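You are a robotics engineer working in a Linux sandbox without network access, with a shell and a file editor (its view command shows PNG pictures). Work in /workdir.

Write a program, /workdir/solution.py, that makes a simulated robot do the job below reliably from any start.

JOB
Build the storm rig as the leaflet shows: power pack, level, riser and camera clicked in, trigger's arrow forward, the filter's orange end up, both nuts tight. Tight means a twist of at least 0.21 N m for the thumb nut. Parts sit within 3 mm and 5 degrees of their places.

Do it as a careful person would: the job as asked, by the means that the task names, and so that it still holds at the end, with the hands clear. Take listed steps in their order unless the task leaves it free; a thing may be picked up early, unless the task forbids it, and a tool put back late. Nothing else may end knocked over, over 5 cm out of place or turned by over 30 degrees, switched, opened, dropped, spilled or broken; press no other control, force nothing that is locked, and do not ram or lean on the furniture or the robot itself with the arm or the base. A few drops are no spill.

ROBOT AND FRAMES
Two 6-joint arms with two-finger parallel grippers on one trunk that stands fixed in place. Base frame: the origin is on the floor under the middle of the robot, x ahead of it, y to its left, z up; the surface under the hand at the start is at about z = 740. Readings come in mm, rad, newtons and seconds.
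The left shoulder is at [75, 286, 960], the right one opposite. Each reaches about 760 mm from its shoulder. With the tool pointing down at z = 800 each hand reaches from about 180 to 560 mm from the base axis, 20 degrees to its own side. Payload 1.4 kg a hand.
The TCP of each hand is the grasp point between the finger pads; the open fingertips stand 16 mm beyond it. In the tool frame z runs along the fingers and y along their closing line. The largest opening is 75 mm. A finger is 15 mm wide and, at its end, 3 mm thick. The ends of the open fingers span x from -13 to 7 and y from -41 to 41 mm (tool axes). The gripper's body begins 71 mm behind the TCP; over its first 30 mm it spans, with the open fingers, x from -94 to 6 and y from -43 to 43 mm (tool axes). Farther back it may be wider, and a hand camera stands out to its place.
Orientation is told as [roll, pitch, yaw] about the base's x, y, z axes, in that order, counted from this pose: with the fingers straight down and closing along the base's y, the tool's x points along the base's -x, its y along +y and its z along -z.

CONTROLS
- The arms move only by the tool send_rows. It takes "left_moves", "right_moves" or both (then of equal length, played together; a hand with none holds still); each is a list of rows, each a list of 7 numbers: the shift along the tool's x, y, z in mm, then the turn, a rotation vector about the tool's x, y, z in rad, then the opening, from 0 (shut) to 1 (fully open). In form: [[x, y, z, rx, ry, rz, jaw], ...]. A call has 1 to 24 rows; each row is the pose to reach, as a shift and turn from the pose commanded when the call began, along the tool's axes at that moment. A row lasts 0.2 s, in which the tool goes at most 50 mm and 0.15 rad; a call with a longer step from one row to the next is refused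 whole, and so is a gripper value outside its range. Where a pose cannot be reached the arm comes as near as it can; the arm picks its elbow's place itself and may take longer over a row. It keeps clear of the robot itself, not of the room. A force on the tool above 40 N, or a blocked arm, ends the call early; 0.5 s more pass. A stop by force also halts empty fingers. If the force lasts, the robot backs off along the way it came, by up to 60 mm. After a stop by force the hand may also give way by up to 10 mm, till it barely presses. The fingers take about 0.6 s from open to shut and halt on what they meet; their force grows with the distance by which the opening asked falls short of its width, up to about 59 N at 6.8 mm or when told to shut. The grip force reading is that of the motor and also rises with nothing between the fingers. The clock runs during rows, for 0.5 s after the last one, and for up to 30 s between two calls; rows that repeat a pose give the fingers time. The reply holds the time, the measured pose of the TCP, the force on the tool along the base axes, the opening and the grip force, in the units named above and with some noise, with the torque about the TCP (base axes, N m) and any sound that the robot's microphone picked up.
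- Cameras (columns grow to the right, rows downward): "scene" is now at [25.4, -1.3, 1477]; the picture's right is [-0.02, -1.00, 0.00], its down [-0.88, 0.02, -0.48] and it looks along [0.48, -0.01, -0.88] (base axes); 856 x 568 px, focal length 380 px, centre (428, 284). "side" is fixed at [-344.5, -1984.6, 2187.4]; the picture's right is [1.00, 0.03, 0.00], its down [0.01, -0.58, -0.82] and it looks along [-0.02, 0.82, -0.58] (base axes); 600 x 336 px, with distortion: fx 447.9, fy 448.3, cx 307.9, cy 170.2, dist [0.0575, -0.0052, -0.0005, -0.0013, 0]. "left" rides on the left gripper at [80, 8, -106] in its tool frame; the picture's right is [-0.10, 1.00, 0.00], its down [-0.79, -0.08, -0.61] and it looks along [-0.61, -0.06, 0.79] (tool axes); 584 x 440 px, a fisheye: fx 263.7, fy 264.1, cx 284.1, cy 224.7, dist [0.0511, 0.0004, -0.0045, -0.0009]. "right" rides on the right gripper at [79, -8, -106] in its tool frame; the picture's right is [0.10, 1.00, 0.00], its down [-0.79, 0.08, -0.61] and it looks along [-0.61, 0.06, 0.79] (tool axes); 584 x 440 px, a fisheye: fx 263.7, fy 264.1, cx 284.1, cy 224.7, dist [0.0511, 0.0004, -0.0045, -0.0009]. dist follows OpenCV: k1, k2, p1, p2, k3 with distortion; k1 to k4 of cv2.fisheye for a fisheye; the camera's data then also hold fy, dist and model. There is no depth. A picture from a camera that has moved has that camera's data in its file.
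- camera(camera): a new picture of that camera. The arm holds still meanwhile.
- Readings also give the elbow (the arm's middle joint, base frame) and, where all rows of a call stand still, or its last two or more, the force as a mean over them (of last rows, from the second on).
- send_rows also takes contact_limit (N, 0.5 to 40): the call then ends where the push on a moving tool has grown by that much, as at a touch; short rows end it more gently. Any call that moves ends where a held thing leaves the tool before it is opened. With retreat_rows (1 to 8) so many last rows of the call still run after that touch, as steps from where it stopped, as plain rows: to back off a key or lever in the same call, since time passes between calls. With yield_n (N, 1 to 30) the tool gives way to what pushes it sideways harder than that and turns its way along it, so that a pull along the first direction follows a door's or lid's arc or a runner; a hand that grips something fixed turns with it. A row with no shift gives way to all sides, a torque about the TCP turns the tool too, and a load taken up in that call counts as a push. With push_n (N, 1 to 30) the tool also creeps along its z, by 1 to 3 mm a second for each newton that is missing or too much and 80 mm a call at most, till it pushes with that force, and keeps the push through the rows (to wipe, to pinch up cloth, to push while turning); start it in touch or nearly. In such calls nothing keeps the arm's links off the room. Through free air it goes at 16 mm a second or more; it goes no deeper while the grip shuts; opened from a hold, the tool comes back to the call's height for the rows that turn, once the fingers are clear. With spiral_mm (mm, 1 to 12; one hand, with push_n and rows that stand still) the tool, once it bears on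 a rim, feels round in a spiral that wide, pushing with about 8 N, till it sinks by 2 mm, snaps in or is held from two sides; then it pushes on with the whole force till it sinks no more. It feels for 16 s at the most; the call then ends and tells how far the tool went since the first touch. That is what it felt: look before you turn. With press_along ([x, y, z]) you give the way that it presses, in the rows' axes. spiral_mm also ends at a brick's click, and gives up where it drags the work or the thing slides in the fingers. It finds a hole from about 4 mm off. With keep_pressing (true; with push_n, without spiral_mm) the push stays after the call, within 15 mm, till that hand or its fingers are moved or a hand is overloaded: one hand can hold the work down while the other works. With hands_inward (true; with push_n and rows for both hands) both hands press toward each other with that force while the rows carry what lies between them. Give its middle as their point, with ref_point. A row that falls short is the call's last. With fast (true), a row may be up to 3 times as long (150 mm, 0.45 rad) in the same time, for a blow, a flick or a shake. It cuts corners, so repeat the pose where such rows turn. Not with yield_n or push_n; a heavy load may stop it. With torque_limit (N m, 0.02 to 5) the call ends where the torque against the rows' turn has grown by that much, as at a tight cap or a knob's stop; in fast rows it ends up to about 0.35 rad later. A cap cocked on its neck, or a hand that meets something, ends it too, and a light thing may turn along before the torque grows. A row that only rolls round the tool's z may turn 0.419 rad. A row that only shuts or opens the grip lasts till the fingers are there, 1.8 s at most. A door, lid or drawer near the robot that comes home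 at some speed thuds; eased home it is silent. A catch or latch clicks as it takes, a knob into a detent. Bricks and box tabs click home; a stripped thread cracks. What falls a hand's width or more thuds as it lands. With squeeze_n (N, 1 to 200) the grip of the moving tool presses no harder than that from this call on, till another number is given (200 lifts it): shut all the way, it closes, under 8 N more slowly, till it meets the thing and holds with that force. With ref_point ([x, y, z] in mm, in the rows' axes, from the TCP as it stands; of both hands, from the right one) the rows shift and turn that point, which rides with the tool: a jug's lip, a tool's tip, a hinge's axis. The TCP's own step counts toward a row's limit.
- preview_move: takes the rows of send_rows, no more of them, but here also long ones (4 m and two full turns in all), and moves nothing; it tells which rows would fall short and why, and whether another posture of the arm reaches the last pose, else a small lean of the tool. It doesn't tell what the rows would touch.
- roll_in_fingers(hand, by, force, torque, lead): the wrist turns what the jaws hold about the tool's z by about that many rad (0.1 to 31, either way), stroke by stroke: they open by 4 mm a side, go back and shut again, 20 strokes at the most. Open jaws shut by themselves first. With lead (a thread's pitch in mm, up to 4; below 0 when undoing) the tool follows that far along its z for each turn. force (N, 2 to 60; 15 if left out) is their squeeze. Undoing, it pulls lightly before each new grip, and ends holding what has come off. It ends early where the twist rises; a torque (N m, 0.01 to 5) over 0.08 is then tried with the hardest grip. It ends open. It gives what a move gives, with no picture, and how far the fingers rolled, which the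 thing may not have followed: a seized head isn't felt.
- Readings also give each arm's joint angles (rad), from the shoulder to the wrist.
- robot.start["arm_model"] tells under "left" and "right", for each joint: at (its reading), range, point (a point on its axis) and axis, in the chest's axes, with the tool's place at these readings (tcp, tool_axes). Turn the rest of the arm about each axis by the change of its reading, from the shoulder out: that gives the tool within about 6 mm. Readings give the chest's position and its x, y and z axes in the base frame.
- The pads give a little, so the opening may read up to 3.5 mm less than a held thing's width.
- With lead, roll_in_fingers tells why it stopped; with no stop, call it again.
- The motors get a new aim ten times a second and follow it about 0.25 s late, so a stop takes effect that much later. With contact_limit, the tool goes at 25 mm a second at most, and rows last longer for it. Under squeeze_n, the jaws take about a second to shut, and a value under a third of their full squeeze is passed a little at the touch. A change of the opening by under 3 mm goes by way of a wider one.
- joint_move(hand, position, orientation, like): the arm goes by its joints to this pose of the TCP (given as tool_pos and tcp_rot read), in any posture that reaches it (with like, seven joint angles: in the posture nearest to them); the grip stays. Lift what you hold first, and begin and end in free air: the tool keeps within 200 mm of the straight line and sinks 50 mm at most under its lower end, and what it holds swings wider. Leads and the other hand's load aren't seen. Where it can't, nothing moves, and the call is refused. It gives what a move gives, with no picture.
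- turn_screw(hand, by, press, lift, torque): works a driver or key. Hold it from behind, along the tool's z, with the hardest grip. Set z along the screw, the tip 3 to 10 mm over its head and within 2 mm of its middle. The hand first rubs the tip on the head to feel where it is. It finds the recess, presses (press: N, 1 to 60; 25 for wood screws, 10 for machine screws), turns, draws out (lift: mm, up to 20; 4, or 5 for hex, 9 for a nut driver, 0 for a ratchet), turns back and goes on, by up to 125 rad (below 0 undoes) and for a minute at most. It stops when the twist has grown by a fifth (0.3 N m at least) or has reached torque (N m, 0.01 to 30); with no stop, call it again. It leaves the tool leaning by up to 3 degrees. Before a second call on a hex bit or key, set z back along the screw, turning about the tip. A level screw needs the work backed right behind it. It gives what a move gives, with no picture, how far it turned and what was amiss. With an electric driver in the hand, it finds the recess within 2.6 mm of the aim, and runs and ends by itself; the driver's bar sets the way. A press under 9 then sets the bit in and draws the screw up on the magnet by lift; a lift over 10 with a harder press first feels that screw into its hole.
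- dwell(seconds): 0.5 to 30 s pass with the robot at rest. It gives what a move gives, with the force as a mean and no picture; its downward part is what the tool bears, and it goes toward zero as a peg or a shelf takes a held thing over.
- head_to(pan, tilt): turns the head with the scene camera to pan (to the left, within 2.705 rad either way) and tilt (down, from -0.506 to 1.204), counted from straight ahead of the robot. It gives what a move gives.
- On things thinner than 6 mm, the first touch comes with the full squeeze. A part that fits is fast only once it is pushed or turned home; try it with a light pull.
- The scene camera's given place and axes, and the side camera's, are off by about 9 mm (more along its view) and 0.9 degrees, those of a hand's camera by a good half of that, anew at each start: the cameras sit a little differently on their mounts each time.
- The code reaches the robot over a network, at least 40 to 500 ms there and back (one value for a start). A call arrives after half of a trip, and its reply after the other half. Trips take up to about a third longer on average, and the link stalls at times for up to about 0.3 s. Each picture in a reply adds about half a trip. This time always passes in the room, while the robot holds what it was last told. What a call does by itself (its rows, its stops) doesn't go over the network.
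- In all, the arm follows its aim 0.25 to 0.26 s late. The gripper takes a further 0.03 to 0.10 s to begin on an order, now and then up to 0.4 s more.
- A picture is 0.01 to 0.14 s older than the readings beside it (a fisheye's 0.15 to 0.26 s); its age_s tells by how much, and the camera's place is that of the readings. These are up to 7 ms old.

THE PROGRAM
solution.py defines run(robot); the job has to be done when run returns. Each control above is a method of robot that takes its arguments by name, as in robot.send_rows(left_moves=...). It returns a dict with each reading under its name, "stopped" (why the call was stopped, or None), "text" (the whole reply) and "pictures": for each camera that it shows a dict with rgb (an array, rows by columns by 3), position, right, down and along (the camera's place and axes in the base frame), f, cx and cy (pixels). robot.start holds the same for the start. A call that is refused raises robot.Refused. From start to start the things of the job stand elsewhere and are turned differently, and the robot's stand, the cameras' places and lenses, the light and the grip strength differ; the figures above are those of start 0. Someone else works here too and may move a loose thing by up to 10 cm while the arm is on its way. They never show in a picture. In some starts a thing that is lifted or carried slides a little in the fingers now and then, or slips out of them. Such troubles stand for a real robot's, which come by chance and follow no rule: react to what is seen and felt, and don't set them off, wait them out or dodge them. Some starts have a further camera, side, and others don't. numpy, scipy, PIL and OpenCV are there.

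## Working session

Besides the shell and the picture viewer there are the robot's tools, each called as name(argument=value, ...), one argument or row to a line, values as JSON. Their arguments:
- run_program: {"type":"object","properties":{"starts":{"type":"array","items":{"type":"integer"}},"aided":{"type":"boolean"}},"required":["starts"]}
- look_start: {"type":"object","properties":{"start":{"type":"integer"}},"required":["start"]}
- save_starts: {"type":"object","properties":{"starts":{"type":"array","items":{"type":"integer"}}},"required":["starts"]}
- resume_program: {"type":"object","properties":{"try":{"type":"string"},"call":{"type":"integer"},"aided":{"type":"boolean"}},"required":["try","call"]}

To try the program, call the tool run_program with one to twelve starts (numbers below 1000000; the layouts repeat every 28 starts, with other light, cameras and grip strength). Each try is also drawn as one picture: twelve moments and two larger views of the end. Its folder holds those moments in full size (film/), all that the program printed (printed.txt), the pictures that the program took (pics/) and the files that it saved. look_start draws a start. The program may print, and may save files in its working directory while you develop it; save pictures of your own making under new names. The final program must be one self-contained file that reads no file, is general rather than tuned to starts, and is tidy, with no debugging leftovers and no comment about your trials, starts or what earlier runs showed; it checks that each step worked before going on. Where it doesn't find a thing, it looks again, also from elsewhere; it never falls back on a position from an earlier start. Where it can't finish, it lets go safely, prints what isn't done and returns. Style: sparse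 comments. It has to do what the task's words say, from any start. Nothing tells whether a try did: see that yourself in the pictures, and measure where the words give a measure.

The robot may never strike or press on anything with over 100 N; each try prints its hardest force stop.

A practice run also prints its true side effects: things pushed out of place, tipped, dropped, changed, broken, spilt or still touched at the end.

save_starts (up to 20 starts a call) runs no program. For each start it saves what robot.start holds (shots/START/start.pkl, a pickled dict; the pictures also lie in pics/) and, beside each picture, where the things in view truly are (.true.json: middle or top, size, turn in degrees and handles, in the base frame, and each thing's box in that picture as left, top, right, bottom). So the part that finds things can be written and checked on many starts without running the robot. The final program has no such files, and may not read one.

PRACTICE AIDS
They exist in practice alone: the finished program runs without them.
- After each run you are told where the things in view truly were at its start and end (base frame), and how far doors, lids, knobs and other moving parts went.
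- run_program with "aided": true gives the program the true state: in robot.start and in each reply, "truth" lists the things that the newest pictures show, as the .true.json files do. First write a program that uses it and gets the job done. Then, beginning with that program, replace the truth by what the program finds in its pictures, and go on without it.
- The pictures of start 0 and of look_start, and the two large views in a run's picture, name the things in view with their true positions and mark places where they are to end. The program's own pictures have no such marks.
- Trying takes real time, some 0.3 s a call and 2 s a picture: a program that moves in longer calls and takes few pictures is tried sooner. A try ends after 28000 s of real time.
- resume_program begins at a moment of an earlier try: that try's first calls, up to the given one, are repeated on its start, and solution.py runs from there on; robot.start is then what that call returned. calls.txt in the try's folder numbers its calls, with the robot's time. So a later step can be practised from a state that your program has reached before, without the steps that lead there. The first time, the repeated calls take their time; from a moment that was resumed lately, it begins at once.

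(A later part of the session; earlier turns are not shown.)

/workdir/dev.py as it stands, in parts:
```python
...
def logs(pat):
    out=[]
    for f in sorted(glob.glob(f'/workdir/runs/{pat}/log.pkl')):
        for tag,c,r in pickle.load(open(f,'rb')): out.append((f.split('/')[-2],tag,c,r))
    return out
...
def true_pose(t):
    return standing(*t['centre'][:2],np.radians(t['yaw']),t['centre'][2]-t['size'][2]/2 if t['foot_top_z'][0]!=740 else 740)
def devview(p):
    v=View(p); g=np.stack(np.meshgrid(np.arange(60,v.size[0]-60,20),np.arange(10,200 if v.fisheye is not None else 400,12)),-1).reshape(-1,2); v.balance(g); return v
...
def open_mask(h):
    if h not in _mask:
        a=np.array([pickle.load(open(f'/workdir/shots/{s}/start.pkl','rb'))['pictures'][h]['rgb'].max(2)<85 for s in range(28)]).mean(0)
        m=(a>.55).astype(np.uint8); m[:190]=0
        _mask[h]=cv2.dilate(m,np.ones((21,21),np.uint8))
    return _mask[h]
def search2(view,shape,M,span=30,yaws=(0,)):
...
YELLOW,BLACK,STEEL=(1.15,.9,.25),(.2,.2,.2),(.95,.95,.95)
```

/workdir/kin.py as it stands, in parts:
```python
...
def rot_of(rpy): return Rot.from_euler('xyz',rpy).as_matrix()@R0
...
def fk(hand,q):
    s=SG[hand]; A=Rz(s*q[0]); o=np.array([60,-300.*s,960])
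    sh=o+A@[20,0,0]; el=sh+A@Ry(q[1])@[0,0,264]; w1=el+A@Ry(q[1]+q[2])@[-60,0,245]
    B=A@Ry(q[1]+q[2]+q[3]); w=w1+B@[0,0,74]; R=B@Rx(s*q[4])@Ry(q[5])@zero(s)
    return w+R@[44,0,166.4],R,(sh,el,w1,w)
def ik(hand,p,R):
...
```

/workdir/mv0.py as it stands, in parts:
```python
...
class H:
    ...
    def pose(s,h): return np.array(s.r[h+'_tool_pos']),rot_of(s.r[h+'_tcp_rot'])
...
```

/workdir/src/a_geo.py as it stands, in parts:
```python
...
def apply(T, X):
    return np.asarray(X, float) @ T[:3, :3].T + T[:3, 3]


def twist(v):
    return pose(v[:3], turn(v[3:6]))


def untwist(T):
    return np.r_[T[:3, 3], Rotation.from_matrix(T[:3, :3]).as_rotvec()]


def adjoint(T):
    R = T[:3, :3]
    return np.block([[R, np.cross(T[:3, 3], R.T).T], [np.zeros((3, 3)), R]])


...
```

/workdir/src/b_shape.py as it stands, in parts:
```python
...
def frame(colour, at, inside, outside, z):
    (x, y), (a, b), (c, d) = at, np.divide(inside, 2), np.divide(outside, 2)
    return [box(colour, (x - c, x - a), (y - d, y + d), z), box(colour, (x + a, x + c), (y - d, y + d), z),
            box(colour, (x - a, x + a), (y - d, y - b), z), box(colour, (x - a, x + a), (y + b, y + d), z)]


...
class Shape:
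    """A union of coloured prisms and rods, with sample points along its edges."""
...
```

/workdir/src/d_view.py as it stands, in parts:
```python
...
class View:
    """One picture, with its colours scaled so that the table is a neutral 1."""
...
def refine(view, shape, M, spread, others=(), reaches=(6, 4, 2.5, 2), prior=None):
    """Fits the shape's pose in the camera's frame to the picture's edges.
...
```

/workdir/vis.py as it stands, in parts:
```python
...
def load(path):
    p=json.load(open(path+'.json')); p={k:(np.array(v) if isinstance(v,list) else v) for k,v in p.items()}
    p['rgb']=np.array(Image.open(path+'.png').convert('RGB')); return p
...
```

run_program(
  starts=[0,21,20,1,5,10],
  aided=true,
)

```text
start 0: the program crashed; ended at 142 s after 110 calls; force stops 0; side effects: none; picture: runs/008_start0/film.png
truly, at the start (base frame, mm): ground plate middle [381.0, -42.0, 760.0], turned -95.0 degrees; lightning trigger middle [240.0, -184.0, 755.0], turned 68.0 degrees; filter holder middle [346.0, -419.0, 781.0], turned -78.0 degrees; square dark filter middle [414.0, -430.0, 782.0], turned -90.0 degrees; tall graduated filter middle [455.0, -430.0, 795.0], turned -90.0 degrees; round weight middle [693.0, 200.0, 748.0], turned -71.0 degrees; round weight middle [562.0, -13.0, 748.0], turned 179.0 degrees; roof post middle [505.0, 370.0, 847.0], turned -90.0 degrees; roof post middle [505.0, 300.0, 847.0], turned -90.0 degrees; rain roof middle [352.0, 261.0, 752.0], turned -88.0 degrees; camera riser middle [569.0, -380.0, 766.0], turned 99.0 degrees; power pack middle [575.0, -196.0, 760.0], turned -81.0 degrees; bubble level middle [235.0, -101.0, 750.0], turned -37.0 degrees; silver camera middle [446.0, -267.0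, 788.0], turned 100.0 degrees; thumb nut middle [501.0, 212.0, 747.0], turned 5.0 degrees; thumb nut middle [238.0, 5.0, 747.0], turned -110.0 degrees
truly, at the end (base frame, mm): ground plate middle [381.0, -42.0, 760.0], turned -95.0 degrees; lightning trigger middle [240.0, -184.0, 755.0], turned 68.0 degrees; filter holder middle [346.0, -419.0, 781.0], turned -78.0 degrees; square dark filter middle [414.0, -430.0, 782.0], turned -90.0 degrees; tall graduated filter middle [455.0, -430.0, 795.0], turned -90.0 degrees; round weight middle [693.0, 200.0, 748.0], turned -71.0 degrees; round weight middle [562.0, -13.0, 748.0], turned 179.0 degrees; roof post middle [505.0, 370.0, 847.0], turned -90.0 degrees; roof post middle [505.0, 300.0, 847.0], turned -90.0 degrees; rain roof middle [352.0, 261.0, 752.0], turned -88.0 degrees; camera riser middle [569.0, -380.0, 766.0], turned 99.0 degrees; power pack middle [575.0, -196.0, 760.0], turned -81.0 degrees; bubble level middle [235.0, -101.0, 750.0], turned -37.0 degrees; silver camera middle [446.0, -267.0, 788.0], turned 100.0 degrees; thumb nut middle [501.0, 212.0, 747.0], turned 5.0 degrees; thumb nut middle [238.0, 5.0, 747.0], turned -110.0 degrees
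Traceback (most recent call last):
  File "solution.py", line 101, in run
    go(s,'right',np.array([330,-110,930.]),rot_of([0,0,yaw]),B,rng); s.rows('right',[s.cmd['right']]*3)
                                                                     ~~~~~~^^^^^^^^^^^^^^^^^^^^^^^^^^^^
  File "solution.py", line 36, in rows
    rows=[[*(R.T@(a-p)).tolist(),*Rot.from_matrix(R.T@B).as_rotvec().tolist(),s.jaw[h]] for a,B in part]
                                                                                            ^^^
TypeError: cannot unpack non-iterable NoneType object

start 21: the program crashed; ended at 128 s after 93 calls; force stops 0; side effects: none; picture: runs/008_start21/film.png
truly, at the start (base frame, mm): ground plate middle [359.0, -131.0, 760.0], turned -92.0 degrees; lightning trigger middle [201.0, -315.0, 755.0], turned -31.0 degrees; filter holder middle [241.0, -569.0, 781.0], turned -96.0 degrees; square dark filter middle [364.0, -530.0, 782.0], turned -90.0 degrees; tall graduated filter middle [405.0, -530.0, 795.0], turned -90.0 degrees; round weight middle [644.0, 190.0, 748.0], turned -95.0 degrees; round weight middle [475.0, 55.0, 748.0], turned -105.0 degrees; roof post middle [455.0, 270.0, 847.0], turned -90.0 degrees; roof post middle [455.0, 200.0, 847.0], turned -90.0 degrees; rain roof middle [299.0, 221.0, 752.0], turned -107.0 degrees; camera riser middle [333.0, -334.0, 766.0], turned 180.0 degrees; power pack middle [513.0, -67.0, 760.0], turned 143.0 degrees; bubble level middle [261.0, -340.0, 750.0], turned 91.0 degrees; silver camera middle [492.0, -378.0, 788.0], turned 156.0 degrees; thumb nut middle [236.0, 13.0, 747.0], turned -68.0 degrees; thumb nut middle [226.0, -170.0, 747.0], turned 111.0 degrees
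truly, at the end (base frame, mm): ground plate middle [359.0, -131.0, 760.0], turned -92.0 degrees; lightning trigger middle [201.0, -315.0, 755.0], turned -31.0 degrees; filter holder middle [241.0, -569.0, 781.0], turned -96.0 degrees; square dark filter middle [364.0, -530.0, 782.0], turned -90.0 degrees; tall graduated filter middle [405.0, -530.0, 795.0], turned -90.0 degrees; round weight middle [644.0, 190.0, 748.0], turned -95.0 degrees; round weight middle [475.0, 55.0, 748.0], turned -105.0 degrees; roof post middle [455.0, 270.0, 847.0], turned -90.0 degrees; roof post middle [455.0, 200.0, 847.0], turned -90.0 degrees; rain roof middle [299.0, 221.0, 752.0], turned -107.0 degrees; camera riser middle [333.0, -334.0, 766.0], turned 180.0 degrees; power pack middle [513.0, -67.0, 760.0], turned 143.0 degrees; bubble level middle [261.0, -340.0, 750.0], turned 91.0 degrees; silver camera middle [492.0, -378.0, 788.0], turned 156.0 degrees; thumb nut middle [236.0, 13.0, 747.0], turned -68.0 degrees; thumb nut middle [226.0, -170.0, 747.0], turned 111.0 degrees
off left None [ 6.33418867 -4.85361133  1.69071402] 23 {'left_joint angles': [0.941, 1.243, 0.0, 0.38, 1.452, 1.353, -0.895], 'right_joint angles': [-1.004, -0.066, 0.0, 1.89, 1.314, 1.574, -0.099]}
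off left None [-5.46271275  6.13234049 -2.64828164] 12 {'left_joint angles': [0.972, 1.145, 0.0, 0.574, 1.358, 1.773, 0.716], 'right_joint angles': [-1.002, -0.066, 0.0, 1.89, 1.314, 1.574, -0.099]}
Traceback (most recent call last):
  File "solution.py", line 101, in run
    go(s,'right',np.array([330,-110,930.]),rot_of([0,0,yaw]),B,rng); s.rows('right',[s.cmd['right']]*3)
                                                                     ~~~~~~^^^^^^^^^^^^^^^^^^^^^^^^^^^^
  File "solution.py", line 36, in rows
    rows=[[*(R.T@(a-p)).tolist(),*Rot.from_matrix(R.T@B).as_rotvec().tolist(),s.jaw[h]] for a,B in part]
                                                                                            ^^^
TypeError: cannot unpack non-iterable NoneType object

start 20: the program crashed; ended at 134 s after 111 calls; force stops 0; side effects: none; picture: runs/008_start20/film.png
truly, at the start (base frame, mm): ground plate middle [405.0, 0.0, 760.0], turned -90.0 degrees; lightning trigger middle [624.0, -148.0, 755.0], turned 80.0 degrees; filter holder middle [387.0, -513.0, 781.0], turned 41.0 degrees; square dark filter middle [414.0, -380.0, 782.0], turned -90.0 degrees; tall graduated filter middle [455.0, -380.0, 795.0], turned -90.0 degrees; round weight middle [719.0, 203.0, 748.0], turned -7.0 degrees; round weight middle [559.0, 110.0, 748.0], turned 173.0 degrees; roof post middle [505.0, 420.0, 847.0], turned -90.0 degrees; roof post middle [505.0, 350.0, 847.0], turned -90.0 degrees; rain roof middle [339.0, 290.0, 752.0], turned -106.0 degrees; camera riser middle [413.0, -225.0, 766.0], turned 133.0 degrees; power pack middle [564.0, -29.0, 760.0], turned 48.0 degrees; bubble level middle [256.0, -158.0, 750.0], turned 36.0 degrees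; silver camera middle [559.0, -271.0, 788.0], turned 169.0 degrees; thumb nut middle [272.0, 85.0, 747.0], turned 84.0 degrees; thumb nut middle [242.0, -33.0, 747.0], turned 38.0 degrees
truly, at the end (base frame, mm): ground plate middle [405.0, 0.0, 760.0], turned -90.0 degrees; lightning trigger middle [624.0, -148.0, 755.0], turned 80.0 degrees; filter holder middle [387.0, -513.0, 781.0], turned 41.0 degrees; square dark filter middle [414.0, -380.0, 782.0], turned -90.0 degrees; tall graduated filter middle [455.0, -380.0, 795.0], turned -90.0 degrees; round weight middle [719.0, 203.0, 748.0], turned -7.0 degrees; round weight middle [559.0, 110.0, 748.0], turned 173.0 degrees; roof post middle [505.0, 420.0, 847.0], turned -90.0 degrees; roof post middle [505.0, 350.0, 847.0], turned -90.0 degrees; rain roof middle [339.0, 290.0, 752.0], turned -106.0 degrees; camera riser middle [413.0, -225.0, 766.0], turned 133.0 degrees; power pack middle [564.0, -29.0, 760.0], turned 48.0 degrees; bubble level middle [256.0, -158.0, 750.0], turned 36.0 degrees; silver camera middle [559.0, -271.0, 788.0], turned 169.0 degrees; thumb nut middle [272.0, 85.0, 747.0], turned 84.0 degrees; thumb nut middle [242.0, -33.0, 747.0], turned 38.0 degrees
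off right None [-5.44632889  5.67704658  7.06552487] 19 {'left_joint angles': [-1.004, -0.066, 0.0, 1.89, 1.312, 1.574, -0.098], 'right_joint angles': [0.846, 1.021, 0.0, 0.831, 1.281, 1.765, -0.616]}
Traceback (most recent call last):
  File "solution.py", line 101, in run
    go(s,'right',np.array([330,-110,930.]),rot_of([0,0,yaw]),B,rng); s.rows('right',[s.cmd['right']]*3)
                                                                     ~~~~~~^^^^^^^^^^^^^^^^^^^^^^^^^^^^
  File "solution.py", line 36, in rows
    rows=[[*(R.T@(a-p)).tolist(),*Rot.from_matrix(R.T@B).as_rotvec().tolist(),s.jaw[h]] for a,B in part]
                                                                                            ^^^
TypeError: cannot unpack non-iterable NoneType object

start 1: the program crashed; ended at 183 s after 118 calls; force stops 0; side effects: none; picture: runs/008_start1/film.png
truly, at the start (base frame, mm): ground plate middle [353.0, -58.0, 760.0], turned -91.0 degrees; lightning trigger middle [566.0, -385.0, 755.0], turned 86.0 degrees; filter holder middle [254.0, -511.0, 781.0], turned -28.0 degrees; square dark filter middle [364.0, -480.0, 782.0], turned -90.0 degrees; tall graduated filter middle [405.0, -480.0, 795.0], turned -90.0 degrees; round weight middle [325.0, 385.0, 748.0], turned -135.0 degrees; round weight middle [584.0, 238.0, 748.0], turned -103.0 degrees; roof post middle [455.0, 320.0, 847.0], turned -90.0 degrees; roof post middle [455.0, 250.0, 847.0], turned -90.0 degrees; rain roof middle [295.0, 212.0, 752.0], turned 158.0 degrees; camera riser middle [219.0, -316.0, 766.0], turned 125.0 degrees; power pack middle [489.0, -217.0, 760.0], turned -119.0 degrees; bubble level middle [494.0, -5.0, 750.0], turned -119.0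 degrees; silver camera middle [360.0, -301.0, 788.0], turned -91.0 degrees; thumb nut middle [200.0, 56.0, 747.0], turned -87.0 degrees; thumb nut middle [294.0, -447.0, 747.0], turned -77.0 degrees
truly, at the end (base frame, mm): ground plate middle [353.0, -58.0, 760.0], turned -91.0 degrees; lightning trigger middle [566.0, -385.0, 755.0], turned 86.0 degrees; filter holder middle [254.0, -511.0, 781.0], turned -28.0 degrees; square dark filter middle [364.0, -480.0, 782.0], turned -90.0 degrees; tall graduated filter middle [405.0, -480.0, 795.0], turned -90.0 degrees; round weight middle [325.0, 385.0, 748.0], turned -135.0 degrees; round weight middle [584.0, 238.0, 748.0], turned -103.0 degrees; roof post middle [455.0, 320.0, 847.0], turned -90.0 degrees; roof post middle [455.0, 250.0, 847.0], turned -90.0 degrees; rain roof middle [295.0, 212.0, 752.0], turned 158.0 degrees; camera riser middle [219.0, -316.0, 766.0], turned 125.0 degrees; power pack middle [489.0, -217.0, 760.0], turned -119.0 degrees; bubble level middle [494.0, -5.0, 750.0], turned -119.0 degrees; silver camera middle [360.0, -301.0, 788.0], turned -91.0 degrees; thumb nut middle [200.0, 56.0, 747.0], turned -87.0 degrees; thumb nut middle [294.0, -447.0, 747.0], turned -77.0 degrees
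Traceback (most recent call last):
  File "solution.py", line 101, in run
    go(s,'right',np.array([330,-110,930.]),rot_of([0,0,yaw]),B,rng); s.rows('right',[s.cmd['right']]*3)
                                                                     ~~~~~~^^^^^^^^^^^^^^^^^^^^^^^^^^^^
  File "solution.py", line 36, in rows
    rows=[[*(R.T@(a-p)).tolist(),*Rot.from_matrix(R.T@B).as_rotvec().tolist(),s.jaw[h]] for a,B in part]
                                                                                            ^^^
TypeError: cannot unpack non-iterable NoneType object

start 5: the program crashed; ended at 93 s after 72 calls; force stops 0; side effects: none; picture: runs/008_start5/film.png
truly, at the start (base frame, mm): ground plate middle [454.0, -249.0, 760.0], turned -95.0 degrees; lightning trigger middle [308.0, -651.0, 755.0], turned -29.0 degrees; filter holder middle [272.0, -530.0, 781.0], turned 121.0 degrees; square dark filter middle [414.0, -630.0, 782.0], turned -90.0 degrees; tall graduated filter middle [455.0, -630.0, 795.0], turned -90.0 degrees; round weight middle [608.0, 113.0, 748.0], turned -40.0 degrees; round weight middle [624.0, -55.0, 748.0], turned -34.0 degrees; roof post middle [505.0, 170.0, 847.0], turned -90.0 degrees; roof post middle [505.0, 100.0, 847.0], turned -90.0 degrees; rain roof middle [353.0, 130.0, 752.0], turned 62.0 degrees; camera riser middle [378.0, -461.0, 766.0], turned -130.0 degrees; power pack middle [277.0, -224.0, 760.0], turned 174.0 degrees; bubble level middle [247.0, -675.0, 750.0], turned -88.0 degrees; silver camera middle [516.0, -485.0, 788.0], turned 61.0 degrees; thumb nut middle [249.0, -162.0, 747.0], turned -153.0 degrees; thumb nut middle [302.0, -348.0, 747.0], turned 137.0 degrees
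truly, at the end (base frame, mm): ground plate middle [454.0, -249.0, 760.0], turned -95.0 degrees; lightning trigger middle [308.0, -651.0, 755.0], turned -29.0 degrees; filter holder middle [272.0, -530.0, 781.0], turned 121.0 degrees; square dark filter middle [414.0, -630.0, 782.0], turned -90.0 degrees; tall graduated filter middle [455.0, -630.0, 795.0], turned -90.0 degrees; round weight middle [608.0, 113.0, 748.0], turned -40.0 degrees; round weight middle [624.0, -55.0, 748.0], turned -34.0 degrees; roof post middle [505.0, 170.0, 847.0], turned -90.0 degrees; roof post middle [505.0, 100.0, 847.0], turned -90.0 degrees; rain roof middle [353.0, 130.0, 752.0], turned 62.0 degrees; camera riser middle [378.0, -461.0, 766.0], turned -130.0 degrees; power pack middle [277.0, -224.0, 760.0], turned 174.0 degrees; bubble level middle [247.0, -675.0, 750.0], turned -88.0 degrees; silver camera middle [516.0, -485.0, 788.0], turned 61.0 degrees; thumb nut middle [249.0, -162.0, 747.0], turned -153.0 degrees; thumb nut middle [302.0, -348.0, 747.0], turned 137.0 degrees
Traceback (most recent call last):
  File "solution.py", line 101, in run
    go(s,'right',np.array([330,-110,930.]),rot_of([0,0,yaw]),B,rng); s.rows('right',[s.cmd['right']]*3)
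                                                                     ~~~~~~^^^^^^^^^^^^^^^^^^^^^^^^^^^^
  File "solution.py", line 36, in rows
    rows=[[*(R.T@(a-p)).tolist(),*Rot.from_matrix(R.T@B).as_rotvec().tolist(),s.jaw[h]] for a,B in part]
                                                                                            ^^^
TypeError: cannot unpack non-iterable NoneType object

start 10: the program crashed; ended at 110 s after 74 calls; force stops 0; side effects: none; picture: runs/008_start10/film.png
truly, at the start (base frame, mm): ground plate middle [450.0, -172.0, 760.0], turned -90.0 degrees; lightning trigger middle [637.0, -494.0, 755.0], turned -112.0 degrees; filter holder middle [591.0, -399.0, 781.0], turned -132.0 degrees; square dark filter middle [464.0, -530.0, 782.0], turned -90.0 degrees; tall graduated filter middle [505.0, -530.0, 795.0], turned -90.0 degrees; round weight middle [614.0, -18.0, 748.0], turned -15.0 degrees; round weight middle [626.0, -125.0, 748.0], turned 110.0 degrees; roof post middle [555.0, 270.0, 847.0], turned -90.0 degrees; roof post middle [555.0, 200.0, 847.0], turned -90.0 degrees; rain roof middle [416.0, 103.0, 752.0], turned -88.0 degrees; camera riser middle [318.0, -539.0, 766.0], turned 9.0 degrees; power pack middle [599.0, -221.0, 760.0], turned -104.0 degrees; bubble level middle [258.0, -9.0, 750.0], turned 87.0 degrees; silver camera middle [372.0, -394.0, 788.0], turned 128.0 degrees; thumb nut middle [310.0, -212.0, 747.0], turned -13.0 degrees; thumb nut middle [282.0, -145.0, 747.0], turned -145.0 degrees
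truly, at the end (base frame, mm): ground plate middle [450.0, -172.0, 760.0], turned -90.0 degrees; lightning trigger middle [637.0, -494.0, 755.0], turned -112.0 degrees; filter holder middle [591.0, -399.0, 781.0], turned -132.0 degrees; square dark filter middle [464.0, -530.0, 782.0], turned -90.0 degrees; tall graduated filter middle [505.0, -530.0, 795.0], turned -90.0 degrees; round weight middle [614.0, -18.0, 748.0], turned -15.0 degrees; round weight middle [626.0, -125.0, 748.0], turned 110.0 degrees; roof post middle [555.0, 270.0, 847.0], turned -90.0 degrees; roof post middle [555.0, 200.0, 847.0], turned -90.0 degrees; rain roof middle [416.0, 103.0, 752.0], turned -88.0 degrees; camera riser middle [318.0, -539.0, 766.0], turned 9.0 degrees; power pack middle [599.0, -221.0, 760.0], turned -104.0 degrees; bubble level middle [258.0, -9.0, 750.0], turned 87.0 degrees; silver camera middle [372.0, -394.0, 788.0], turned 128.0 degrees; thumb nut middle [310.0, -212.0, 747.0], turned -13.0 degrees; thumb nut middle [282.0, -145.0, 747.0], turned -145.0 degrees
Traceback (most recent call last):
  File "solution.py", line 101, in run
    go(s,'right',np.array([330,-110,930.]),rot_of([0,0,yaw]),B,rng); s.rows('right',[s.cmd['right']]*3)
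                                                                     ~~~~~~^^^^^^^^^^^^^^^^^^^^^^^^^^^^
  File "solution.py", line 36, in rows
    rows=[[*(R.T@(a-p)).tolist(),*Rot.from_matrix(R.T@B).as_rotvec().tolist(),s.jaw[h]] for a,B in part]
                                                                                            ^^^
TypeError: cannot unpack non-iterable NoneType object
```

```bash
cd /workdir && ls -la --time-style=full-iso runs/008*/log.pkl runs/008*/solution.py | cut -c24-
```

```text
t 6379 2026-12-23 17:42:13.514719387 +0000 runs/008_start0/solution.py
t 6379 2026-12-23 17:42:15.405188547 +0000 runs/008_start1/solution.py
t 6379 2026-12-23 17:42:13.689743560 +0000 runs/008_start10/solution.py
t 6379 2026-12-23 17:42:57.569070779 +0000 runs/008_start20/solution.py
t 6379 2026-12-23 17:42:52.694482172 +0000 runs/008_start21/solution.py
t 6379 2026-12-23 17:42:16.320371771 +0000 runs/008_start5/solution.pyls: cannot access 'runs/008*/log.pkl': No such file or directory
```

```bash
cd /workdir && cat > tmp/relog.py <<'E'
exec(open('dev.py').read())
import kin
mount={}
for h in ('left','right'):
    ms=[]
    for s in range(28):
        st=pickle.load(open(f'shots/{s}/start.pkl','rb'))
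        ms.append(untwist(inv(pose(st[h+'_tool_pos'],kin.rot_of(st[h+'_tcp_rot'])))@View(st['pictures'][h]).told))
    print(h,np.mean(ms,0).round(4).tolist(),np.std(ms,0).round(4).tolist()); mount[h]=twist(np.mean(ms,0))
for d in sorted(glob.glob('runs/008_*')):
    s=int(d.split('start')[1]); T={}
    for f in glob.glob(f'shots/{s}/pics/*.true.json'):
        for t in json.load(open(f))['things']: T[(t['name'],tuple(t['centre']))]=t
    T=list(T.values()); log=[]; prev=None
    fs=sorted(glob.glob(d+'/pics/*.json'),key=lambda f:int(f.split('/')[-1].split('_')[0]))
    for f in fs:
        c=f.split('_')[-1][:-5]
        if f.split('/')[-1].startswith('000'): continue
        p=json.load(open(f)); p['rgb']=np.array(Image.open(f[:-4]+'png').convert('RGB'))
        r={'pictures':{c:p},'truth':T}; tag='scene'
        if c!='scene':
            W=View(p).told@inv(mount[c]); r['tool']=W; r['q']=kin.ik(c,W[:3,3],W[:3,:3])[0]
            def miss(t):
                o=[]
                for z in ([930,770] if t['name']=='roof post' else [t['centre'][2]]):
                    x=apply(inv(W),[*t['centre'][:2],z]); o.append(max(abs(x[0])/13,abs(x[1])/34,(x[2]<25)*9))
                return min(o)
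            t=min(T,key=miss); tag=t['name'] if miss(t)<1.3 and abs(W[2,2])<.9999 else 'jaw'
        log.append((tag,c,r))
    pickle.dump(log,open(d+'/log.pkl','wb')); print(s,' '.join(l[1][0]+':'+l[0].split()[-1][:3] for l in log))
E
python3 tmp/relog.py
```

```text
left [79.4675, 7.8702, -107.0762, -0.4965, -0.5471, 1.6018] [0.6058, 0.4272, 0.6587, 0.001, 0.001, 0.0008]
right [79.4383, -7.8518, -106.1266, -0.5337, -0.4836, 1.4152] [0.4125, 0.3195, 0.4446, 0.0011, 0.0009, 0.0011]
0 s:sce r:pla r:pla r:pla r:pla r:pla r:pla r:pla r:pla r:pla r:pla r:pla r:pla r:pla r:pla r:pla r:pla r:fil r:fil r:fil r:fil r:jaw r:jaw r:jaw r:jaw r:jaw l:pla l:pla l:pla l:pla l:pla l:pla l:pla l:pla l:pla l:pla l:pla l:pla l:pla l:pla l:pla l:pla l:roo l:roo l:roo l:roo l:jaw l:jaw l:jaw l:jaw l:jaw
1 s:sce r:pla r:pla r:pla r:pla r:pla r:pla r:pla r:pla r:pla r:pla r:pla r:pla r:pla r:pla r:pla r:pla r:fil r:fil r:fil r:fil r:jaw r:jaw r:jaw r:jaw r:jaw l:pla l:pla l:pla l:pla l:pla l:pla l:pla l:pla l:pla l:pla l:pla l:pla l:pla l:pla l:pla l:pla l:roo l:roo l:roo l:roo l:wei l:wei l:pos l:pos l:jaw l:jaw l:jaw l:jaw l:jaw
10 s:sce r:pla r:pla r:pla r:pla r:pla r:pla r:pla r:pla r:pla r:pla r:pla r:pla r:pla r:pla r:pla r:pla r:fil r:fil r:jaw r:jaw r:jaw r:jaw r:jaw l:roo l:roo l:roo l:roo l:jaw l:jaw l:jaw l:jaw l:jaw
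20 s:sce r:pla r:pla r:pla r:pla r:pla r:pla r:pla r:pla r:pla r:pla r:pla r:pla r:pla r:pla r:pla r:pla r:fil r:fil r:fil r:fil r:jaw r:jaw r:jaw r:jaw r:jaw l:pla l:pla l:pla l:pla l:pla l:pla l:pla l:pla l:pla l:pla l:pla l:pla l:pla l:pla l:pla l:pla l:roo l:roo l:roo l:roo l:jaw l:jaw l:jaw l:jaw l:jaw
21 s:sce r:pla r:pla r:pla r:pla r:pla r:pla r:pla r:pla r:pla r:pla r:pla r:pla r:pla r:pla r:pla r:pla r:fil r:fil r:fil r:fil r:jaw r:jaw r:jaw r:jaw r:jaw l:pla l:pla l:pla l:pla l:roo l:roo l:roo l:roo l:wei l:wei l:pos l:jaw l:jaw l:jaw l:jaw l:jaw
5 s:sce r:pla r:pla r:pla r:pla r:pla r:pla r:pla r:pla r:pla r:pla r:pla r:pla r:pla r:pla r:pla r:pla r:fil r:jaw r:jaw r:jaw r:jaw r:jaw l:roo l:roo l:roo l:roo l:jaw l:jaw l:jaw l:jaw l:jaw
```

```bash
cd /workdir && cat > tmp/kin1.py <<'E'
exec(open('dev.py').read())
S=[box(YELLOW,250,170,(4,9))]
for s in (-1,1): S+=frame(BLACK,(s*97.1,-20),(17,17),(23.6,23.6),(9,41))+[rod(STEEL,7,(s*92,52),(9,34.5),fillet=1.3)]
S+=frame(BLACK,(0,58),(73,41),(77.4,44.8),(9,21.8))+frame(BLACK,(0,-8),(37.4,47.4),(44.8,54.8),(9,22.7))+[rod(BLACK,26,(88,-64),(9,16),bore=18.7)]
sh=Shape(S)
out=[]
for run,tg,c,r in logs('008*'):
    if tg!='ground plate': continue
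    v=devview(r['pictures'][c]); v.blocked=open_mask(c); t=[t for t in r['truth'] if t['name']==tg][0]
    M=search2(v,sh,inv(v.T)@true_pose(t),36,(-.08,-.04,0,.04,.08))
    M,s,info=refine(v,sh,M,np.diag([12,12,12,.1,.1,.1])**2,reaches=(10,8,6,4,3,2))
    out.append(dict(run=run,h=c,M=M,s=s,info=info,q=r['q'],told=v.T,tool=r['tool'],plate=true_pose(t)))
pickle.dump(out,open('tmp/kin1.pkl','wb'))
print(np.array([o['s'] for o in out]))
for o in out[:32:2]:
    C=o['plate']@inv(o['M']); e=untwist(inv(o['tool'])@C@inv(o['told'])@o['tool']); print(o['h'],o['q'],e[:3],np.degrees(e[3:]),np.sqrt(np.diag(np.linalg.inv(o['info'])))[:3])
E
python3 tmp/kin1.py
```

```text
[0.88 0.88 0.9  0.91 0.9  0.87 0.92 0.92 0.89 0.91 0.91 0.9  0.9  0.9  0.89 0.92 0.86 0.89 0.86 0.84 0.91 0.89 0.88 0.91 0.92 0.85 0.9  0.93 0.88 0.86 0.83 0.89 0.84 0.87 0.86 0.83 0.83 0.84 0.92
 0.89 0.88 0.88 0.87 0.84 0.87 0.9  0.89 0.88 0.86 0.9  0.87 0.88 0.88 0.91 0.93 0.89 0.89 0.87 0.89 0.86 0.91 0.89 0.87 0.87 0.89 0.87 0.89 0.88 0.88 0.86 0.86 0.9  0.9  0.89 0.88 0.92 0.93 0.88
 0.85 0.89 0.86 0.88 0.92 0.88 0.86 0.86 0.88 0.88 0.9  0.89 0.87 0.88 0.87 0.86 0.91 0.86 0.88 0.91 0.88 0.89 0.89 0.91 0.91 0.92 0.88 0.86 0.86 0.93 0.92 0.91 0.93 0.88 0.89 0.84 0.92 0.85 0.91
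 0.88 0.87 0.89 0.86 0.89 0.9  0.91 0.89 0.87 0.91 0.89 0.91 0.92 0.88 0.8  0.88 0.88 0.86 0.88 0.87 0.9  0.85 0.89 0.89 0.91 0.89 0.88 0.89 0.86 0.9  0.87]
right [ 0.61  0.74  1.35  1.04  1.4  -0.52] [-3.83  6.46  2.94] [ 1.86 -1.87  1.46] [0.12 0.07 0.18]
right [0.58 0.91 0.93 1.46 1.57 0.67] [-0.41  7.6   4.81] [-1.02 -2.55  1.97] [0.1  0.11 0.24]
right [ 0.52  0.88  0.99  1.35  1.29 -0.56] [-2.27  4.25  2.83] [ 1.92 -2.03  1.32] [0.16 0.09 0.26]
right [0.48 0.9  1.03 1.26 1.29 0.54] [-0.45  3.72  4.05] [-0.72 -2.36  1.09] [0.1  0.08 0.22]
right [ 0.81  0.87  1.04  1.37  1.62 -0.87] [-6.11  5.85  5.05] [ 2.54 -1.16  2.28] [0.11 0.08 0.25]
right [0.53 0.7  1.08 1.45 1.5  1.37] [1.58 3.84 3.37] [-2.18 -1.2   1.77] [0.13 0.12 0.36]
right [0.78 0.72 1.15 1.24 1.79 0.16] [-1.34  9.7   2.45] [-0.03 -2.2   2.53] [0.11 0.14 0.31]
right [0.6  0.92 0.95 1.33 1.5  0.75] [0.24 6.   3.93] [-0.91 -2.3   1.63] [0.1  0.09 0.21]
left [0.65 1.03 0.69 1.41 1.37 0.59] [ 1.91  1.74 -1.48] [ 0.1  -0.6  -4.38] [0.12 0.12 0.28]
left [ 0.77  1.07  0.79  1.28  1.38 -0.05] [3.71 1.29 1.1 ] [-0.4  -0.18 -4.69] [0.09 0.1  0.19]
left [0.83 1.02 0.86 1.23 1.71 1.2 ] [ 1.1  -0.07  1.03] [ 0.22 -0.84 -4.25] [0.1  0.12 0.21]
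left [0.63 0.95 0.98 1.17 1.33 0.11] [ 2.4  2.5 -1.1] [-0.1  -0.54 -4.62] [0.14 0.1  0.23]
left [0.82 0.88 0.78 1.38 1.65 0.86] [ 3.23 -0.56  3.33] [-0.5  -0.69 -3.99] [0.11 0.17 0.34]
left [0.59 0.89 0.98 1.24 1.29 0.42] [2.66 1.73 0.49] [ 0.38 -0.68 -4.24] [0.13 0.12 0.3 ]
left [ 0.87  0.95  0.96  1.17  1.69 -0.05] [ 4.14 -0.37  1.07] [-0.24  0.01 -4.93] [0.1  0.12 0.21]
left [ 0.75  0.99  0.72  1.38  1.39 -0.6 ] [ 5.56 -2.24 -0.32] [-0.46  0.46 -4.85] [0.23 0.1  0.37]
```

```bash
cd /workdir && cat > tmp/kin2.py <<'E'
exec(open('dev.py').read())
import kin
from scipy.optimize import least_squares
D=[o for o in pickle.load(open('tmp/kin1.pkl','rb'))]
MO={'left':twist(np.array([79.4675, 7.8702, -107.0762, -0.4965, -0.5471, 1.6018])),'right':twist(np.array([79.4383, -7.8518, -106.1266, -0.5337, -0.4836, 1.4152]))}
def jac(h,q):
    p,R,_=kin.fk(h,q); T=pose(p,R); J=[]
    for j in range(6):
        d=np.zeros(6); d[j]=1e-5; J.append(untwist(inv(T)@pose(*kin.fk(h,q+d)[:2]))/1e-5)
    return T,np.array(J).T
def grav(h,q):
    def pts(q):
        p,R,(sh,el,w1,w)=kin.fk(h,q); return np.array([el[2],w1[2],(p+R@[-35,0,-90])[2]])
    return np.array([-(pts(q+1e-5*np.eye(6)[j])-pts(q))/1e-5 for j in range(6)])/300
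groups=sorted({(o['run'],o['h']) for o in D}); G=len(groups)
for mode in ('offs','offs+grav','offs+grav+sign','offs+grav+base','all'):
  rows=[];rhs=[];sg=np.array([.6,.6,.6,.004,.004,.004]); N=G*24+20
  for o in D:
    T,J=jac(o['h'],o['q']); C=o['plate']@inv(o['M']); e=untwist(inv(T)@C@inv(MO[o['h']]))
    k=groups.index((o['run'],o['h']))*24; A=np.zeros((6,N)); A[:,k:k+6]=J; A[:,k+6:k+12]=adjoint(pose(MO[o['h']][:3,3]))
    A[:,k+12:k+18]=adjoint(inv(T)@o['plate']); g=grav(o['h'],o['q'])
    if 'grav' in mode or mode=='all':
        for n,(j,m) in enumerate([(1,0),(1,1),(1,2),(2,1),(2,2),(3,2),(4,2),(5,2)]): A[:,G*24+n]=J[:,j]*g[j,m]
    if 'sign' in mode or mode=='all':
        for j in range(1,6): A[:,G*24+8+j]=J[:,j]*np.tanh(g[j,2]*20)
    if mode=='all': A[:,k+18:k+24]=J*(o['q']-[.5,.8,1,1,1.57,0])
    rows.append(A/sg[:,None]); rhs.append(e/sg)
  pr=np.r_[np.tile([.03]*6+[4,4,4,.007,.007,.007]+([.4,.4,.1,1e-4,1e-4,.005] if 'base' not in mode else [3,3,3,.01,.01,.01])+[.02]*6,G),[.05]*20]
  A=np.vstack(rows);b=np.hstack(rhs); x=np.linalg.solve(A.T@A+np.diag(pr**-2),A.T@b); r=((b-A@x).reshape(-1,6)*sg)
  print(mode,'rms',r.std(0)[:3],np.degrees(r.std(0)[3:]),'shared',np.degrees(x[G*24:G*24+14]))
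  if mode in('offs+grav+sign','all'):
    for k,g in enumerate(groups): y=x[k*24:k*24+24]; print(g,np.degrees(y[:6]),y[6:9],np.degrees(y[9:12]),np.degrees(y[18:]) if mode=='all' else '')
  if mode=='offs+grav+sign':
    for o,ri in list(zip(D,r))[:32]:
        T,J=jac(o['h'],o['q']); print(o['q'],np.degrees(np.linalg.solve(J,ri)),ri[:3])
E
python3 tmp/kin2.py
```

```text
offs rms [1.1  0.97 1.15] [0.24 0.19 0.25] shared [0. 0. 0. 0. 0. 0. 0. 0. 0. 0. 0. 0. 0. 0.]
offs+grav rms [1.04 0.94 1.11] [0.22 0.17 0.25] shared [-0.9   0.91  0.21 -3.03  2.62  1.07  0.47  4.1   0.    0.    0.    0.    0.    0.  ]
offs+grav+sign rms [1.04 0.94 1.11] [0.22 0.17 0.25] shared [-1.89  1.79  0.33 -3.85  2.5   1.25 -0.27  0.05  0.   -1.42  0.64 -0.01  0.06  0.9 ]
('008_start0', 'left') [-0.16 -0.7   2.01 -1.25  0.59  3.85] [ 1.7   0.15 -4.37] [ 0.45 -0.16 -0.21] 
('008_start0', 'right') [ 0.64 -2.03  3.54 -3.55  0.37  1.84] [-1.22  2.85  1.1 ] [ 0.22 -0.21  0.04] 
('008_start1', 'left') [ 1.26 -0.87  1.62 -1.94  1.66 -2.94] [-1.61 -1.35  1.18] [ 0.12 -0.52  0.19] 
('008_start1', 'right') [-0.82 -0.05  0.22  0.96 -0.28  2.14] [-2.86  8.09 -4.48] [-0.21  0.43 -0.05] 
('008_start10', 'right') [ 0.99 -2.56  3.06 -3.4   0.9  -1.5 ] [4.42 0.05 3.83] [-0.22 -1.   -0.09] 
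('008_start20', 'left') [-0.22 -0.47  1.1  -0.7  -0.19 -0.52] [ 1.45  2.56 -7.03] [ 0.04 -0.38 -0.03] 
('008_start20', 'right') [-0.09  1.43 -2.55  3.29  2.56  0.45] [ 1.01 -1.64  3.17] [ 0.26 -0.42  0.06] 
('008_start21', 'left') [-1.18  2.31 -4.98  4.66 -0.41 -2.3 ] [-1.94 -1.7   6.48] [ 0.11 -0.26  0.16] 
('008_start21', 'right') [-1.31  1.15 -1.2   2.73 -0.08  0.25] [ 0.87  2.71 -4.  ] [-0.05 -0.37 -0.05] 
('008_start5', 'right') [-1.14  1.27 -2.58  3.46 -1.78  0.45] [  8.28   0.09 -12.37] [ 0.38 -0.11  0.01] 
[ 0.61  0.74  1.35  1.04  1.4  -0.52] [ 0.12  0.25 -0.69  0.28  0.21  0.15] [-1.99 -0.57 -0.88]
[0.7  0.71 1.28 1.22 1.75 1.47] [-0.07  0.11 -0.14 -0.02  0.01  0.04] [-0.6   0.63  0.25]
[0.58 0.91 0.93 1.46 1.57 0.67] [ 0.07 -0.65  1.37 -0.9   0.09  0.07] [ 0.99 -0.4   1.25]
[0.45 0.73 0.94 1.45 1.3  0.48] [-0.25 -1.18  2.01 -1.1  -0.2  -0.23] [ 1.4  -2.25 -0.43]
[ 0.52  0.88  0.99  1.35  1.29 -0.56] [-0.21 -0.55  0.67 -0.32  0.09  0.03] [ 1.51 -0.73 -1.55]
[ 0.83  0.9   0.92  1.38  1.69 -0.48] [ 0.25 -0.93  1.81 -1.17  0.11  0.21] [0.41 2.2  0.6 ]
[0.48 0.9  1.03 1.26 1.29 0.54] [-0.22 -0.49  0.88 -0.52 -0.09 -0.27] [-0.   -1.78 -0.41]
[0.7  0.93 0.93 1.44 1.76 0.77] [ 0.04 -0.09  0.52 -0.32 -0.08 -0.03] [0.99 0.16 1.39]
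[ 0.81  0.87  1.04  1.37  1.62 -0.87] [ 0.19 -0.37  1.23 -0.85  0.42  0.5 ] [0.47 1.37 2.32]
[0.69 0.65 1.43 1.09 1.73 1.32] [ 0.1   0.26 -0.54  0.23 -0.09 -0.2 ] [ 0.52  1.45 -0.62]
[0.53 0.7  1.08 1.45 1.5  1.37] [ 0.06 -0.69  0.94 -0.56  0.1   0.05] [ 0.39 -1.14 -0.57]
[0.42 0.58 1.38 1.24 1.4  1.11] [-0.39  0.04 -0.5   0.26 -0.24 -0.23] [-2.05  0.58 -2.49]
[0.78 0.72 1.15 1.24 1.79 0.16] [ 0.05  0.07 -0.17  0.15 -0.28  0.11] [ 0.07  1.15 -0.37]
[ 0.96  0.66  1.44  1.07  1.83 -0.73] [ 0.34  0.44 -0.23 -0.16  0.5   0.39] [-2.06  0.18  1.17]
[0.6  0.92 0.95 1.33 1.5  0.75] [ 0.04 -0.52  0.98 -0.56  0.21 -0.06] [ 0.62 -1.07  0.36]
[ 0.6   0.72  1.12  1.4   1.32 -1.11] [ 0.19 -0.08  0.08 -0.09  0.21  0.07] [-0.69  0.29 -0.02]
[0.65 1.03 0.69 1.41 1.37 0.59] [-0.02 -1.09  1.69 -0.7  -0.09 -0.12] [ 1.78  0.78 -1.69]
[0.63 1.09 0.74 1.31 1.27 0.51] [ 0.07 -0.33  0.38 -0.21 -0.11 -0.06] [ 0.69 -0.93 -0.89]
[ 0.77  1.07  0.79  1.28  1.38 -0.05] [ 0.   -0.04  0.35 -0.27  0.22  0.19] [0.35 0.7  1.15]
[ 0.85  1.    0.95  1.12  1.5  -0.24] [-0.04  0.57 -0.71  0.25  0.22  0.46] [-0.64  0.93  1.57]
[0.83 1.02 0.86 1.23 1.71 1.2 ] [ 0.16 -0.43  0.8  -0.58  0.12 -0.2 ] [ 1.02  0.04 -0.15]
[0.55 0.79 1.13 1.19 1.31 1.01] [-0.3  -0.13  0.1  -0.23 -0.33 -0.2 ] [-1.5  -0.11 -1.2 ]
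[0.63 0.95 0.98 1.17 1.33 0.11] [-0.22  0.09 -0.33  0.05 -0.07 -0.01] [-1.47  1.19 -0.92]
[ 1.1   0.89  0.95  1.29  1.87 -0.86] [ 0.3   0.43 -0.17  0.14  0.36  0.31] [-1.45 -1.47  1.48]
[0.82 0.88 0.78 1.38 1.65 0.86] [ 0.4  -0.18  0.87 -0.52  0.42 -0.16] [ 2.45 -0.44  2.24]
[0.61 1.   0.9  1.29 1.41 0.76] [-0.29 -0.38  0.45 -0.37 -0.14 -0.17] [-1.49  1.03 -1.33]
[0.59 0.89 0.98 1.24 1.29 0.42] [-0.04 -0.64  1.29 -1.   -0.37 -0.14] [ 0.83 -0.17  0.55]
[0.83 1.01 0.82 1.22 1.52 0.26] [ 0.17 -0.05 -0.01  0.03  0.13  0.09] [ 0.27 -1.1  -0.34]
[ 0.87  0.95  0.96  1.17  1.69 -0.05] [-0.12  0.12 -0.1  -0.05  0.09  0.16] [-0.33  1.06  0.66]
[ 0.73  1.    0.76  1.31  1.35 -0.37] [ 0.12 -0.34  0.43 -0.22  0.29  0.22] [ 0.13 -0.53 -0.74]
[ 0.75  0.99  0.72  1.38  1.39 -0.6 ] [ 0.22 -0.39  0.65 -0.32  0.47  0.53] [ 0.26 -1.13 -0.2 ]
[0.87 0.72 1.11 1.25 1.79 1.  ] [-0.09  0.1  -0.27  0.16 -0.01 -0.07] [-0.86  0.13 -0.27]
offs+grav+base rms [0.69 0.61 0.66] [0.16 0.14 0.25] shared [-1.43  1.04  0.19 -1.36  1.16  2.43  0.24  3.76  0.    0.    0.    0.    0.    0.  ]
all rms [0.75 0.7  0.81] [0.2  0.2  0.24] shared [-0.67  0.17  0.7  -0.47  1.47  1.26 -1.19  0.09  0.   -0.44 -1.24  0.02  0.07  1.57]
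('008_start0', 'left') [-0.65 -0.98  1.48 -0.76  0.62  3.93] [2.52 0.15 0.77] [ 0.4  -0.01 -0.21] [ 1.59 -0.4  -0.4   0.65  0.15 -0.38]
('008_start0', 'right') [ 0.31 -2.65  3.49 -2.94  0.33  2.  ] [-0.54  2.9   6.41] [ 0.27 -0.14  0.05] [ 1.85  0.61 -0.42 -0.13 -0.47 -0.21]
('008_start1', 'left') [ 0.93 -1.17  1.42 -1.47  1.69 -2.83] [-1.21 -1.29  4.24] [ 0.14 -0.52  0.18] [ 0.86  0.76  0.11 -0.25 -0.11 -0.01]
('008_start1', 'right') [-0.78 -0.02  0.38  0.71 -0.3   2.16] [-3.09  8.17 -5.22] [-0.18  0.42 -0.06] [-0.28  0.39  0.16  0.23 -0.42 -0.06]
('008_start10', 'right') [ 1.23 -3.37  3.79 -2.95  0.87 -1.6 ] [4.71 0.46 8.12] [-0.2  -1.03 -0.1 ] [ 1.75  0.84 -0.84 -0.89 -0.68 -0.07]
('008_start20', 'left') [-0.34 -0.41  0.59 -0.13 -0.18 -0.41] [ 1.75  2.54 -4.98] [ 0.03 -0.36 -0.03] [ 0.6  -0.23 -0.07 -0.52 -0.06 -0.12]
('008_start20', 'right') [ 0.2   2.48 -3.38  3.62  2.57  0.59] [ 0.76 -1.81 -0.19] [ 0.19 -0.5   0.07] [-1.27 -0.75  0.64 -0.72  0.27 -0.09]
('008_start21', 'left') [-0.75  2.5  -3.79  2.14 -0.34 -2.52] [-2.64 -1.57  2.44] [ 0.19 -0.24  0.17] [-0.9  -1.48 -1.12  3.09  0.42 -0.27]
('008_start21', 'right') [-1.21  1.57 -1.57  2.4  -0.05  0.45] [ 0.48  2.1  -7.37] [-0.12 -0.41 -0.02] [-1.4  -1.29  0.22 -0.04 -0.27 -0.19]
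('008_start5', 'right') [-1.58  1.88 -2.85  3.12 -1.81  0.61] [  7.75  -0.2  -16.57] [ 0.37 -0.18  0.03] [-1.26 -1.11  0.35 -0.32  0.53  0.02]
```

```bash
cd /workdir && python3 - <<'E'
s=open('tmp/kin2.py').read()
s=s[:s.index("for mode in")]+'''
for i,o in enumerate(D): o['dir']=np.tanh((o['q']-D[i-1]['q'])*50) if i and (D[i-1]['run'],D[i-1]['h'])==(o['run'],o['h']) else np.zeros(6)
for mode in ('t','t r','t g','t g d','t r g d','t g d D','t g d s'):
  rows=[];rhs=[];sg=np.array([.4,.4,.4,.003,.003,.003]); N=G*30+20; mode=mode.split()
  for o in D:
    T,J=jac(o['h'],o['q']); C=o['plate']@inv(o['M']); e=untwist(inv(T)@C@inv(MO[o['h']]))
    k=groups.index((o['run'],o['h']))*30; A=np.zeros((6,N)); A[:,k:k+6]=J; A[:,k+6:k+12]=adjoint(pose(MO[o['h']][:3,3]))
    A[:,k+12:k+18]=adjoint(inv(T)@pose(o['plate'][:3,3])); g=grav(o['h'],o['q'])
    if 'g' in mode:
        for n,(j,m) in enumerate([(1,0),(1,1),(1,2),(2,1),(2,2),(3,2),(4,2),(5,2)]): A[:,G*30+n]=J[:,j]*g[j,m]
    if 'd' in mode: A[:,G*30+8:G*30+14]=J*o['dir']
    if 'D' in mode: A[:,k+24:k+30]=J*o['dir']
    if 's' in mode: A[:,k+18:k+24]=J*(o['q']-[.5,.8,1,1,1.57,0])
    rows.append(A/sg[:,None]); rhs.append(e/sg)
  pr=np.r_[np.tile([.03]*6+[4,4,4,.007,.007,.007]+[15]*3+([.02]*3 if 'r' in mode else [1e-4]*3)+[.02]*12,G),[.05]*20]
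  A=np.vstack(rows);b=np.hstack(rhs); x=np.linalg.solve(A.T@A+np.diag(pr**-2),A.T@b); r=((b-A@x).reshape(-1,6)*sg)
  print(mode,'rms',r.std(0)[:3],np.degrees(r.std(0)[3:]),'shared',np.degrees(x[G*30:G*30+14]))
  if mode==['t','g','d']:
    for k,g in enumerate(groups): y=x[k*30:k*30+30]; print(g,np.degrees(y[:6]),y[6:9],np.degrees(y[9:12]),y[12:15])
'''
open('tmp/kin2.py','w').write(s)
E
python3 tmp/kin2.py
```

```text
['t'] rms [0.78 0.65 0.84] [0.2  0.2  0.25] shared [0. 0. 0. 0. 0. 0. 0. 0. 0. 0. 0. 0. 0. 0.]
['t', 'r'] rms [0.71 0.62 0.68] [0.18 0.16 0.26] shared [0. 0. 0. 0. 0. 0. 0. 0. 0. 0. 0. 0. 0. 0.]
['t', 'g'] rms [0.73 0.63 0.8 ] [0.18 0.17 0.25] shared [-0.99 -0.33  1.32 -0.2   0.47  2.92 -0.04  5.27  0.    0.    0.    0.    0.    0.  ]
['t', 'g', 'd'] rms [0.65 0.57 0.73] [0.18 0.15 0.18] shared [-0.95  0.02  1.1  -0.47  0.55  2.35 -1.13  2.48 -0.1  -0.08 -0.06 -0.05 -0.08 -0.13]
('008_start0', 'left') [-0.74 -0.46 -1.08  0.2   0.64  3.58] [ 0.74 -0.21 -5.64] [ 0.37  0.08 -0.19] [-7.3   0.28 -5.61]
('008_start0', 'right') [-0.01 -0.96 -0.45 -1.98  0.35  1.86] [-1.93  3.18 -0.8 ] [ 0.28 -0.08  0.04] [-11.34  -2.71  -4.18]
('008_start1', 'left') [-0.29 -0.02 -0.6  -1.73  1.7  -3.69] [-1.93 -1.9  -0.46] [ 0.17 -0.54  0.24] [-13.42  -3.26   2.1 ]
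('008_start1', 'right') [-0.44 -0.34 -0.75  1.11 -0.29  2.21] [-3.09  7.85 -6.54] [-0.21  0.4  -0.05] [ 0.35 -2.82 -1.65]
('008_start10', 'right') [ 0.33 -0.91  0.06 -3.37  0.84 -1.66] [3.98 0.4  1.23] [-0.2  -0.92 -0.1 ] [-13.41  -0.04   3.29]
('008_start20', 'left') [-0.47 -0.55 -0.13 -0.5  -0.2  -0.52] [ 1.14  2.58 -9.84] [ 0.05 -0.41 -0.03] [-2.69 -0.26 -2.12]
('008_start20', 'right') [ 0.43 -0.48 -0.13  1.91  2.54  0.67] [ 1.15 -1.69  0.7 ] [ 0.25 -0.57  0.07] [ 8.59  1.65 -0.71]
('008_start21', 'left') [ 0.5   2.62 -8.17  6.44 -0.47 -1.03] [-2.7  -1.6   0.69] [-0.14 -0.24  0.09] [11.96  9.18 -9.99]
('008_start21', 'right') [-0.66 -0.56  0.07  2.27 -0.14  0.62] [ 0.42  2.19 -6.89] [-0.06 -0.51 -0.01] [ 9.19  0.68 -2.92]
('008_start5', 'right') [ 0.05 -0.36 -0.49  2.12 -1.86  1.06] [  8.1   -0.46 -15.75] [ 0.36 -0.29  0.06] [ 9.13 -7.35  0.15]
['t', 'r', 'g', 'd'] rms [0.57 0.54 0.58] [0.16 0.13 0.17] shared [-1.6   1.56 -0.05 -1.37  1.38  1.92 -0.83  3.11 -0.1  -0.07 -0.03 -0.04 -0.11 -0.13]
['t', 'g', 'd', 'D'] rms [0.62 0.54 0.71] [0.17 0.15 0.13] shared [-0.76  0.    0.95 -0.48  0.86  2.   -1.11  3.11 -0.1  -0.08 -0.09 -0.03 -0.04 -0.14]
['t', 'g', 'd', 's'] rms [0.63 0.54 0.68] [0.17 0.15 0.16] shared [-0.75  0.1   0.98 -0.59  0.8   2.41 -1.16  4.15 -0.1  -0.08 -0.06 -0.05 -0.08 -0.12]
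```

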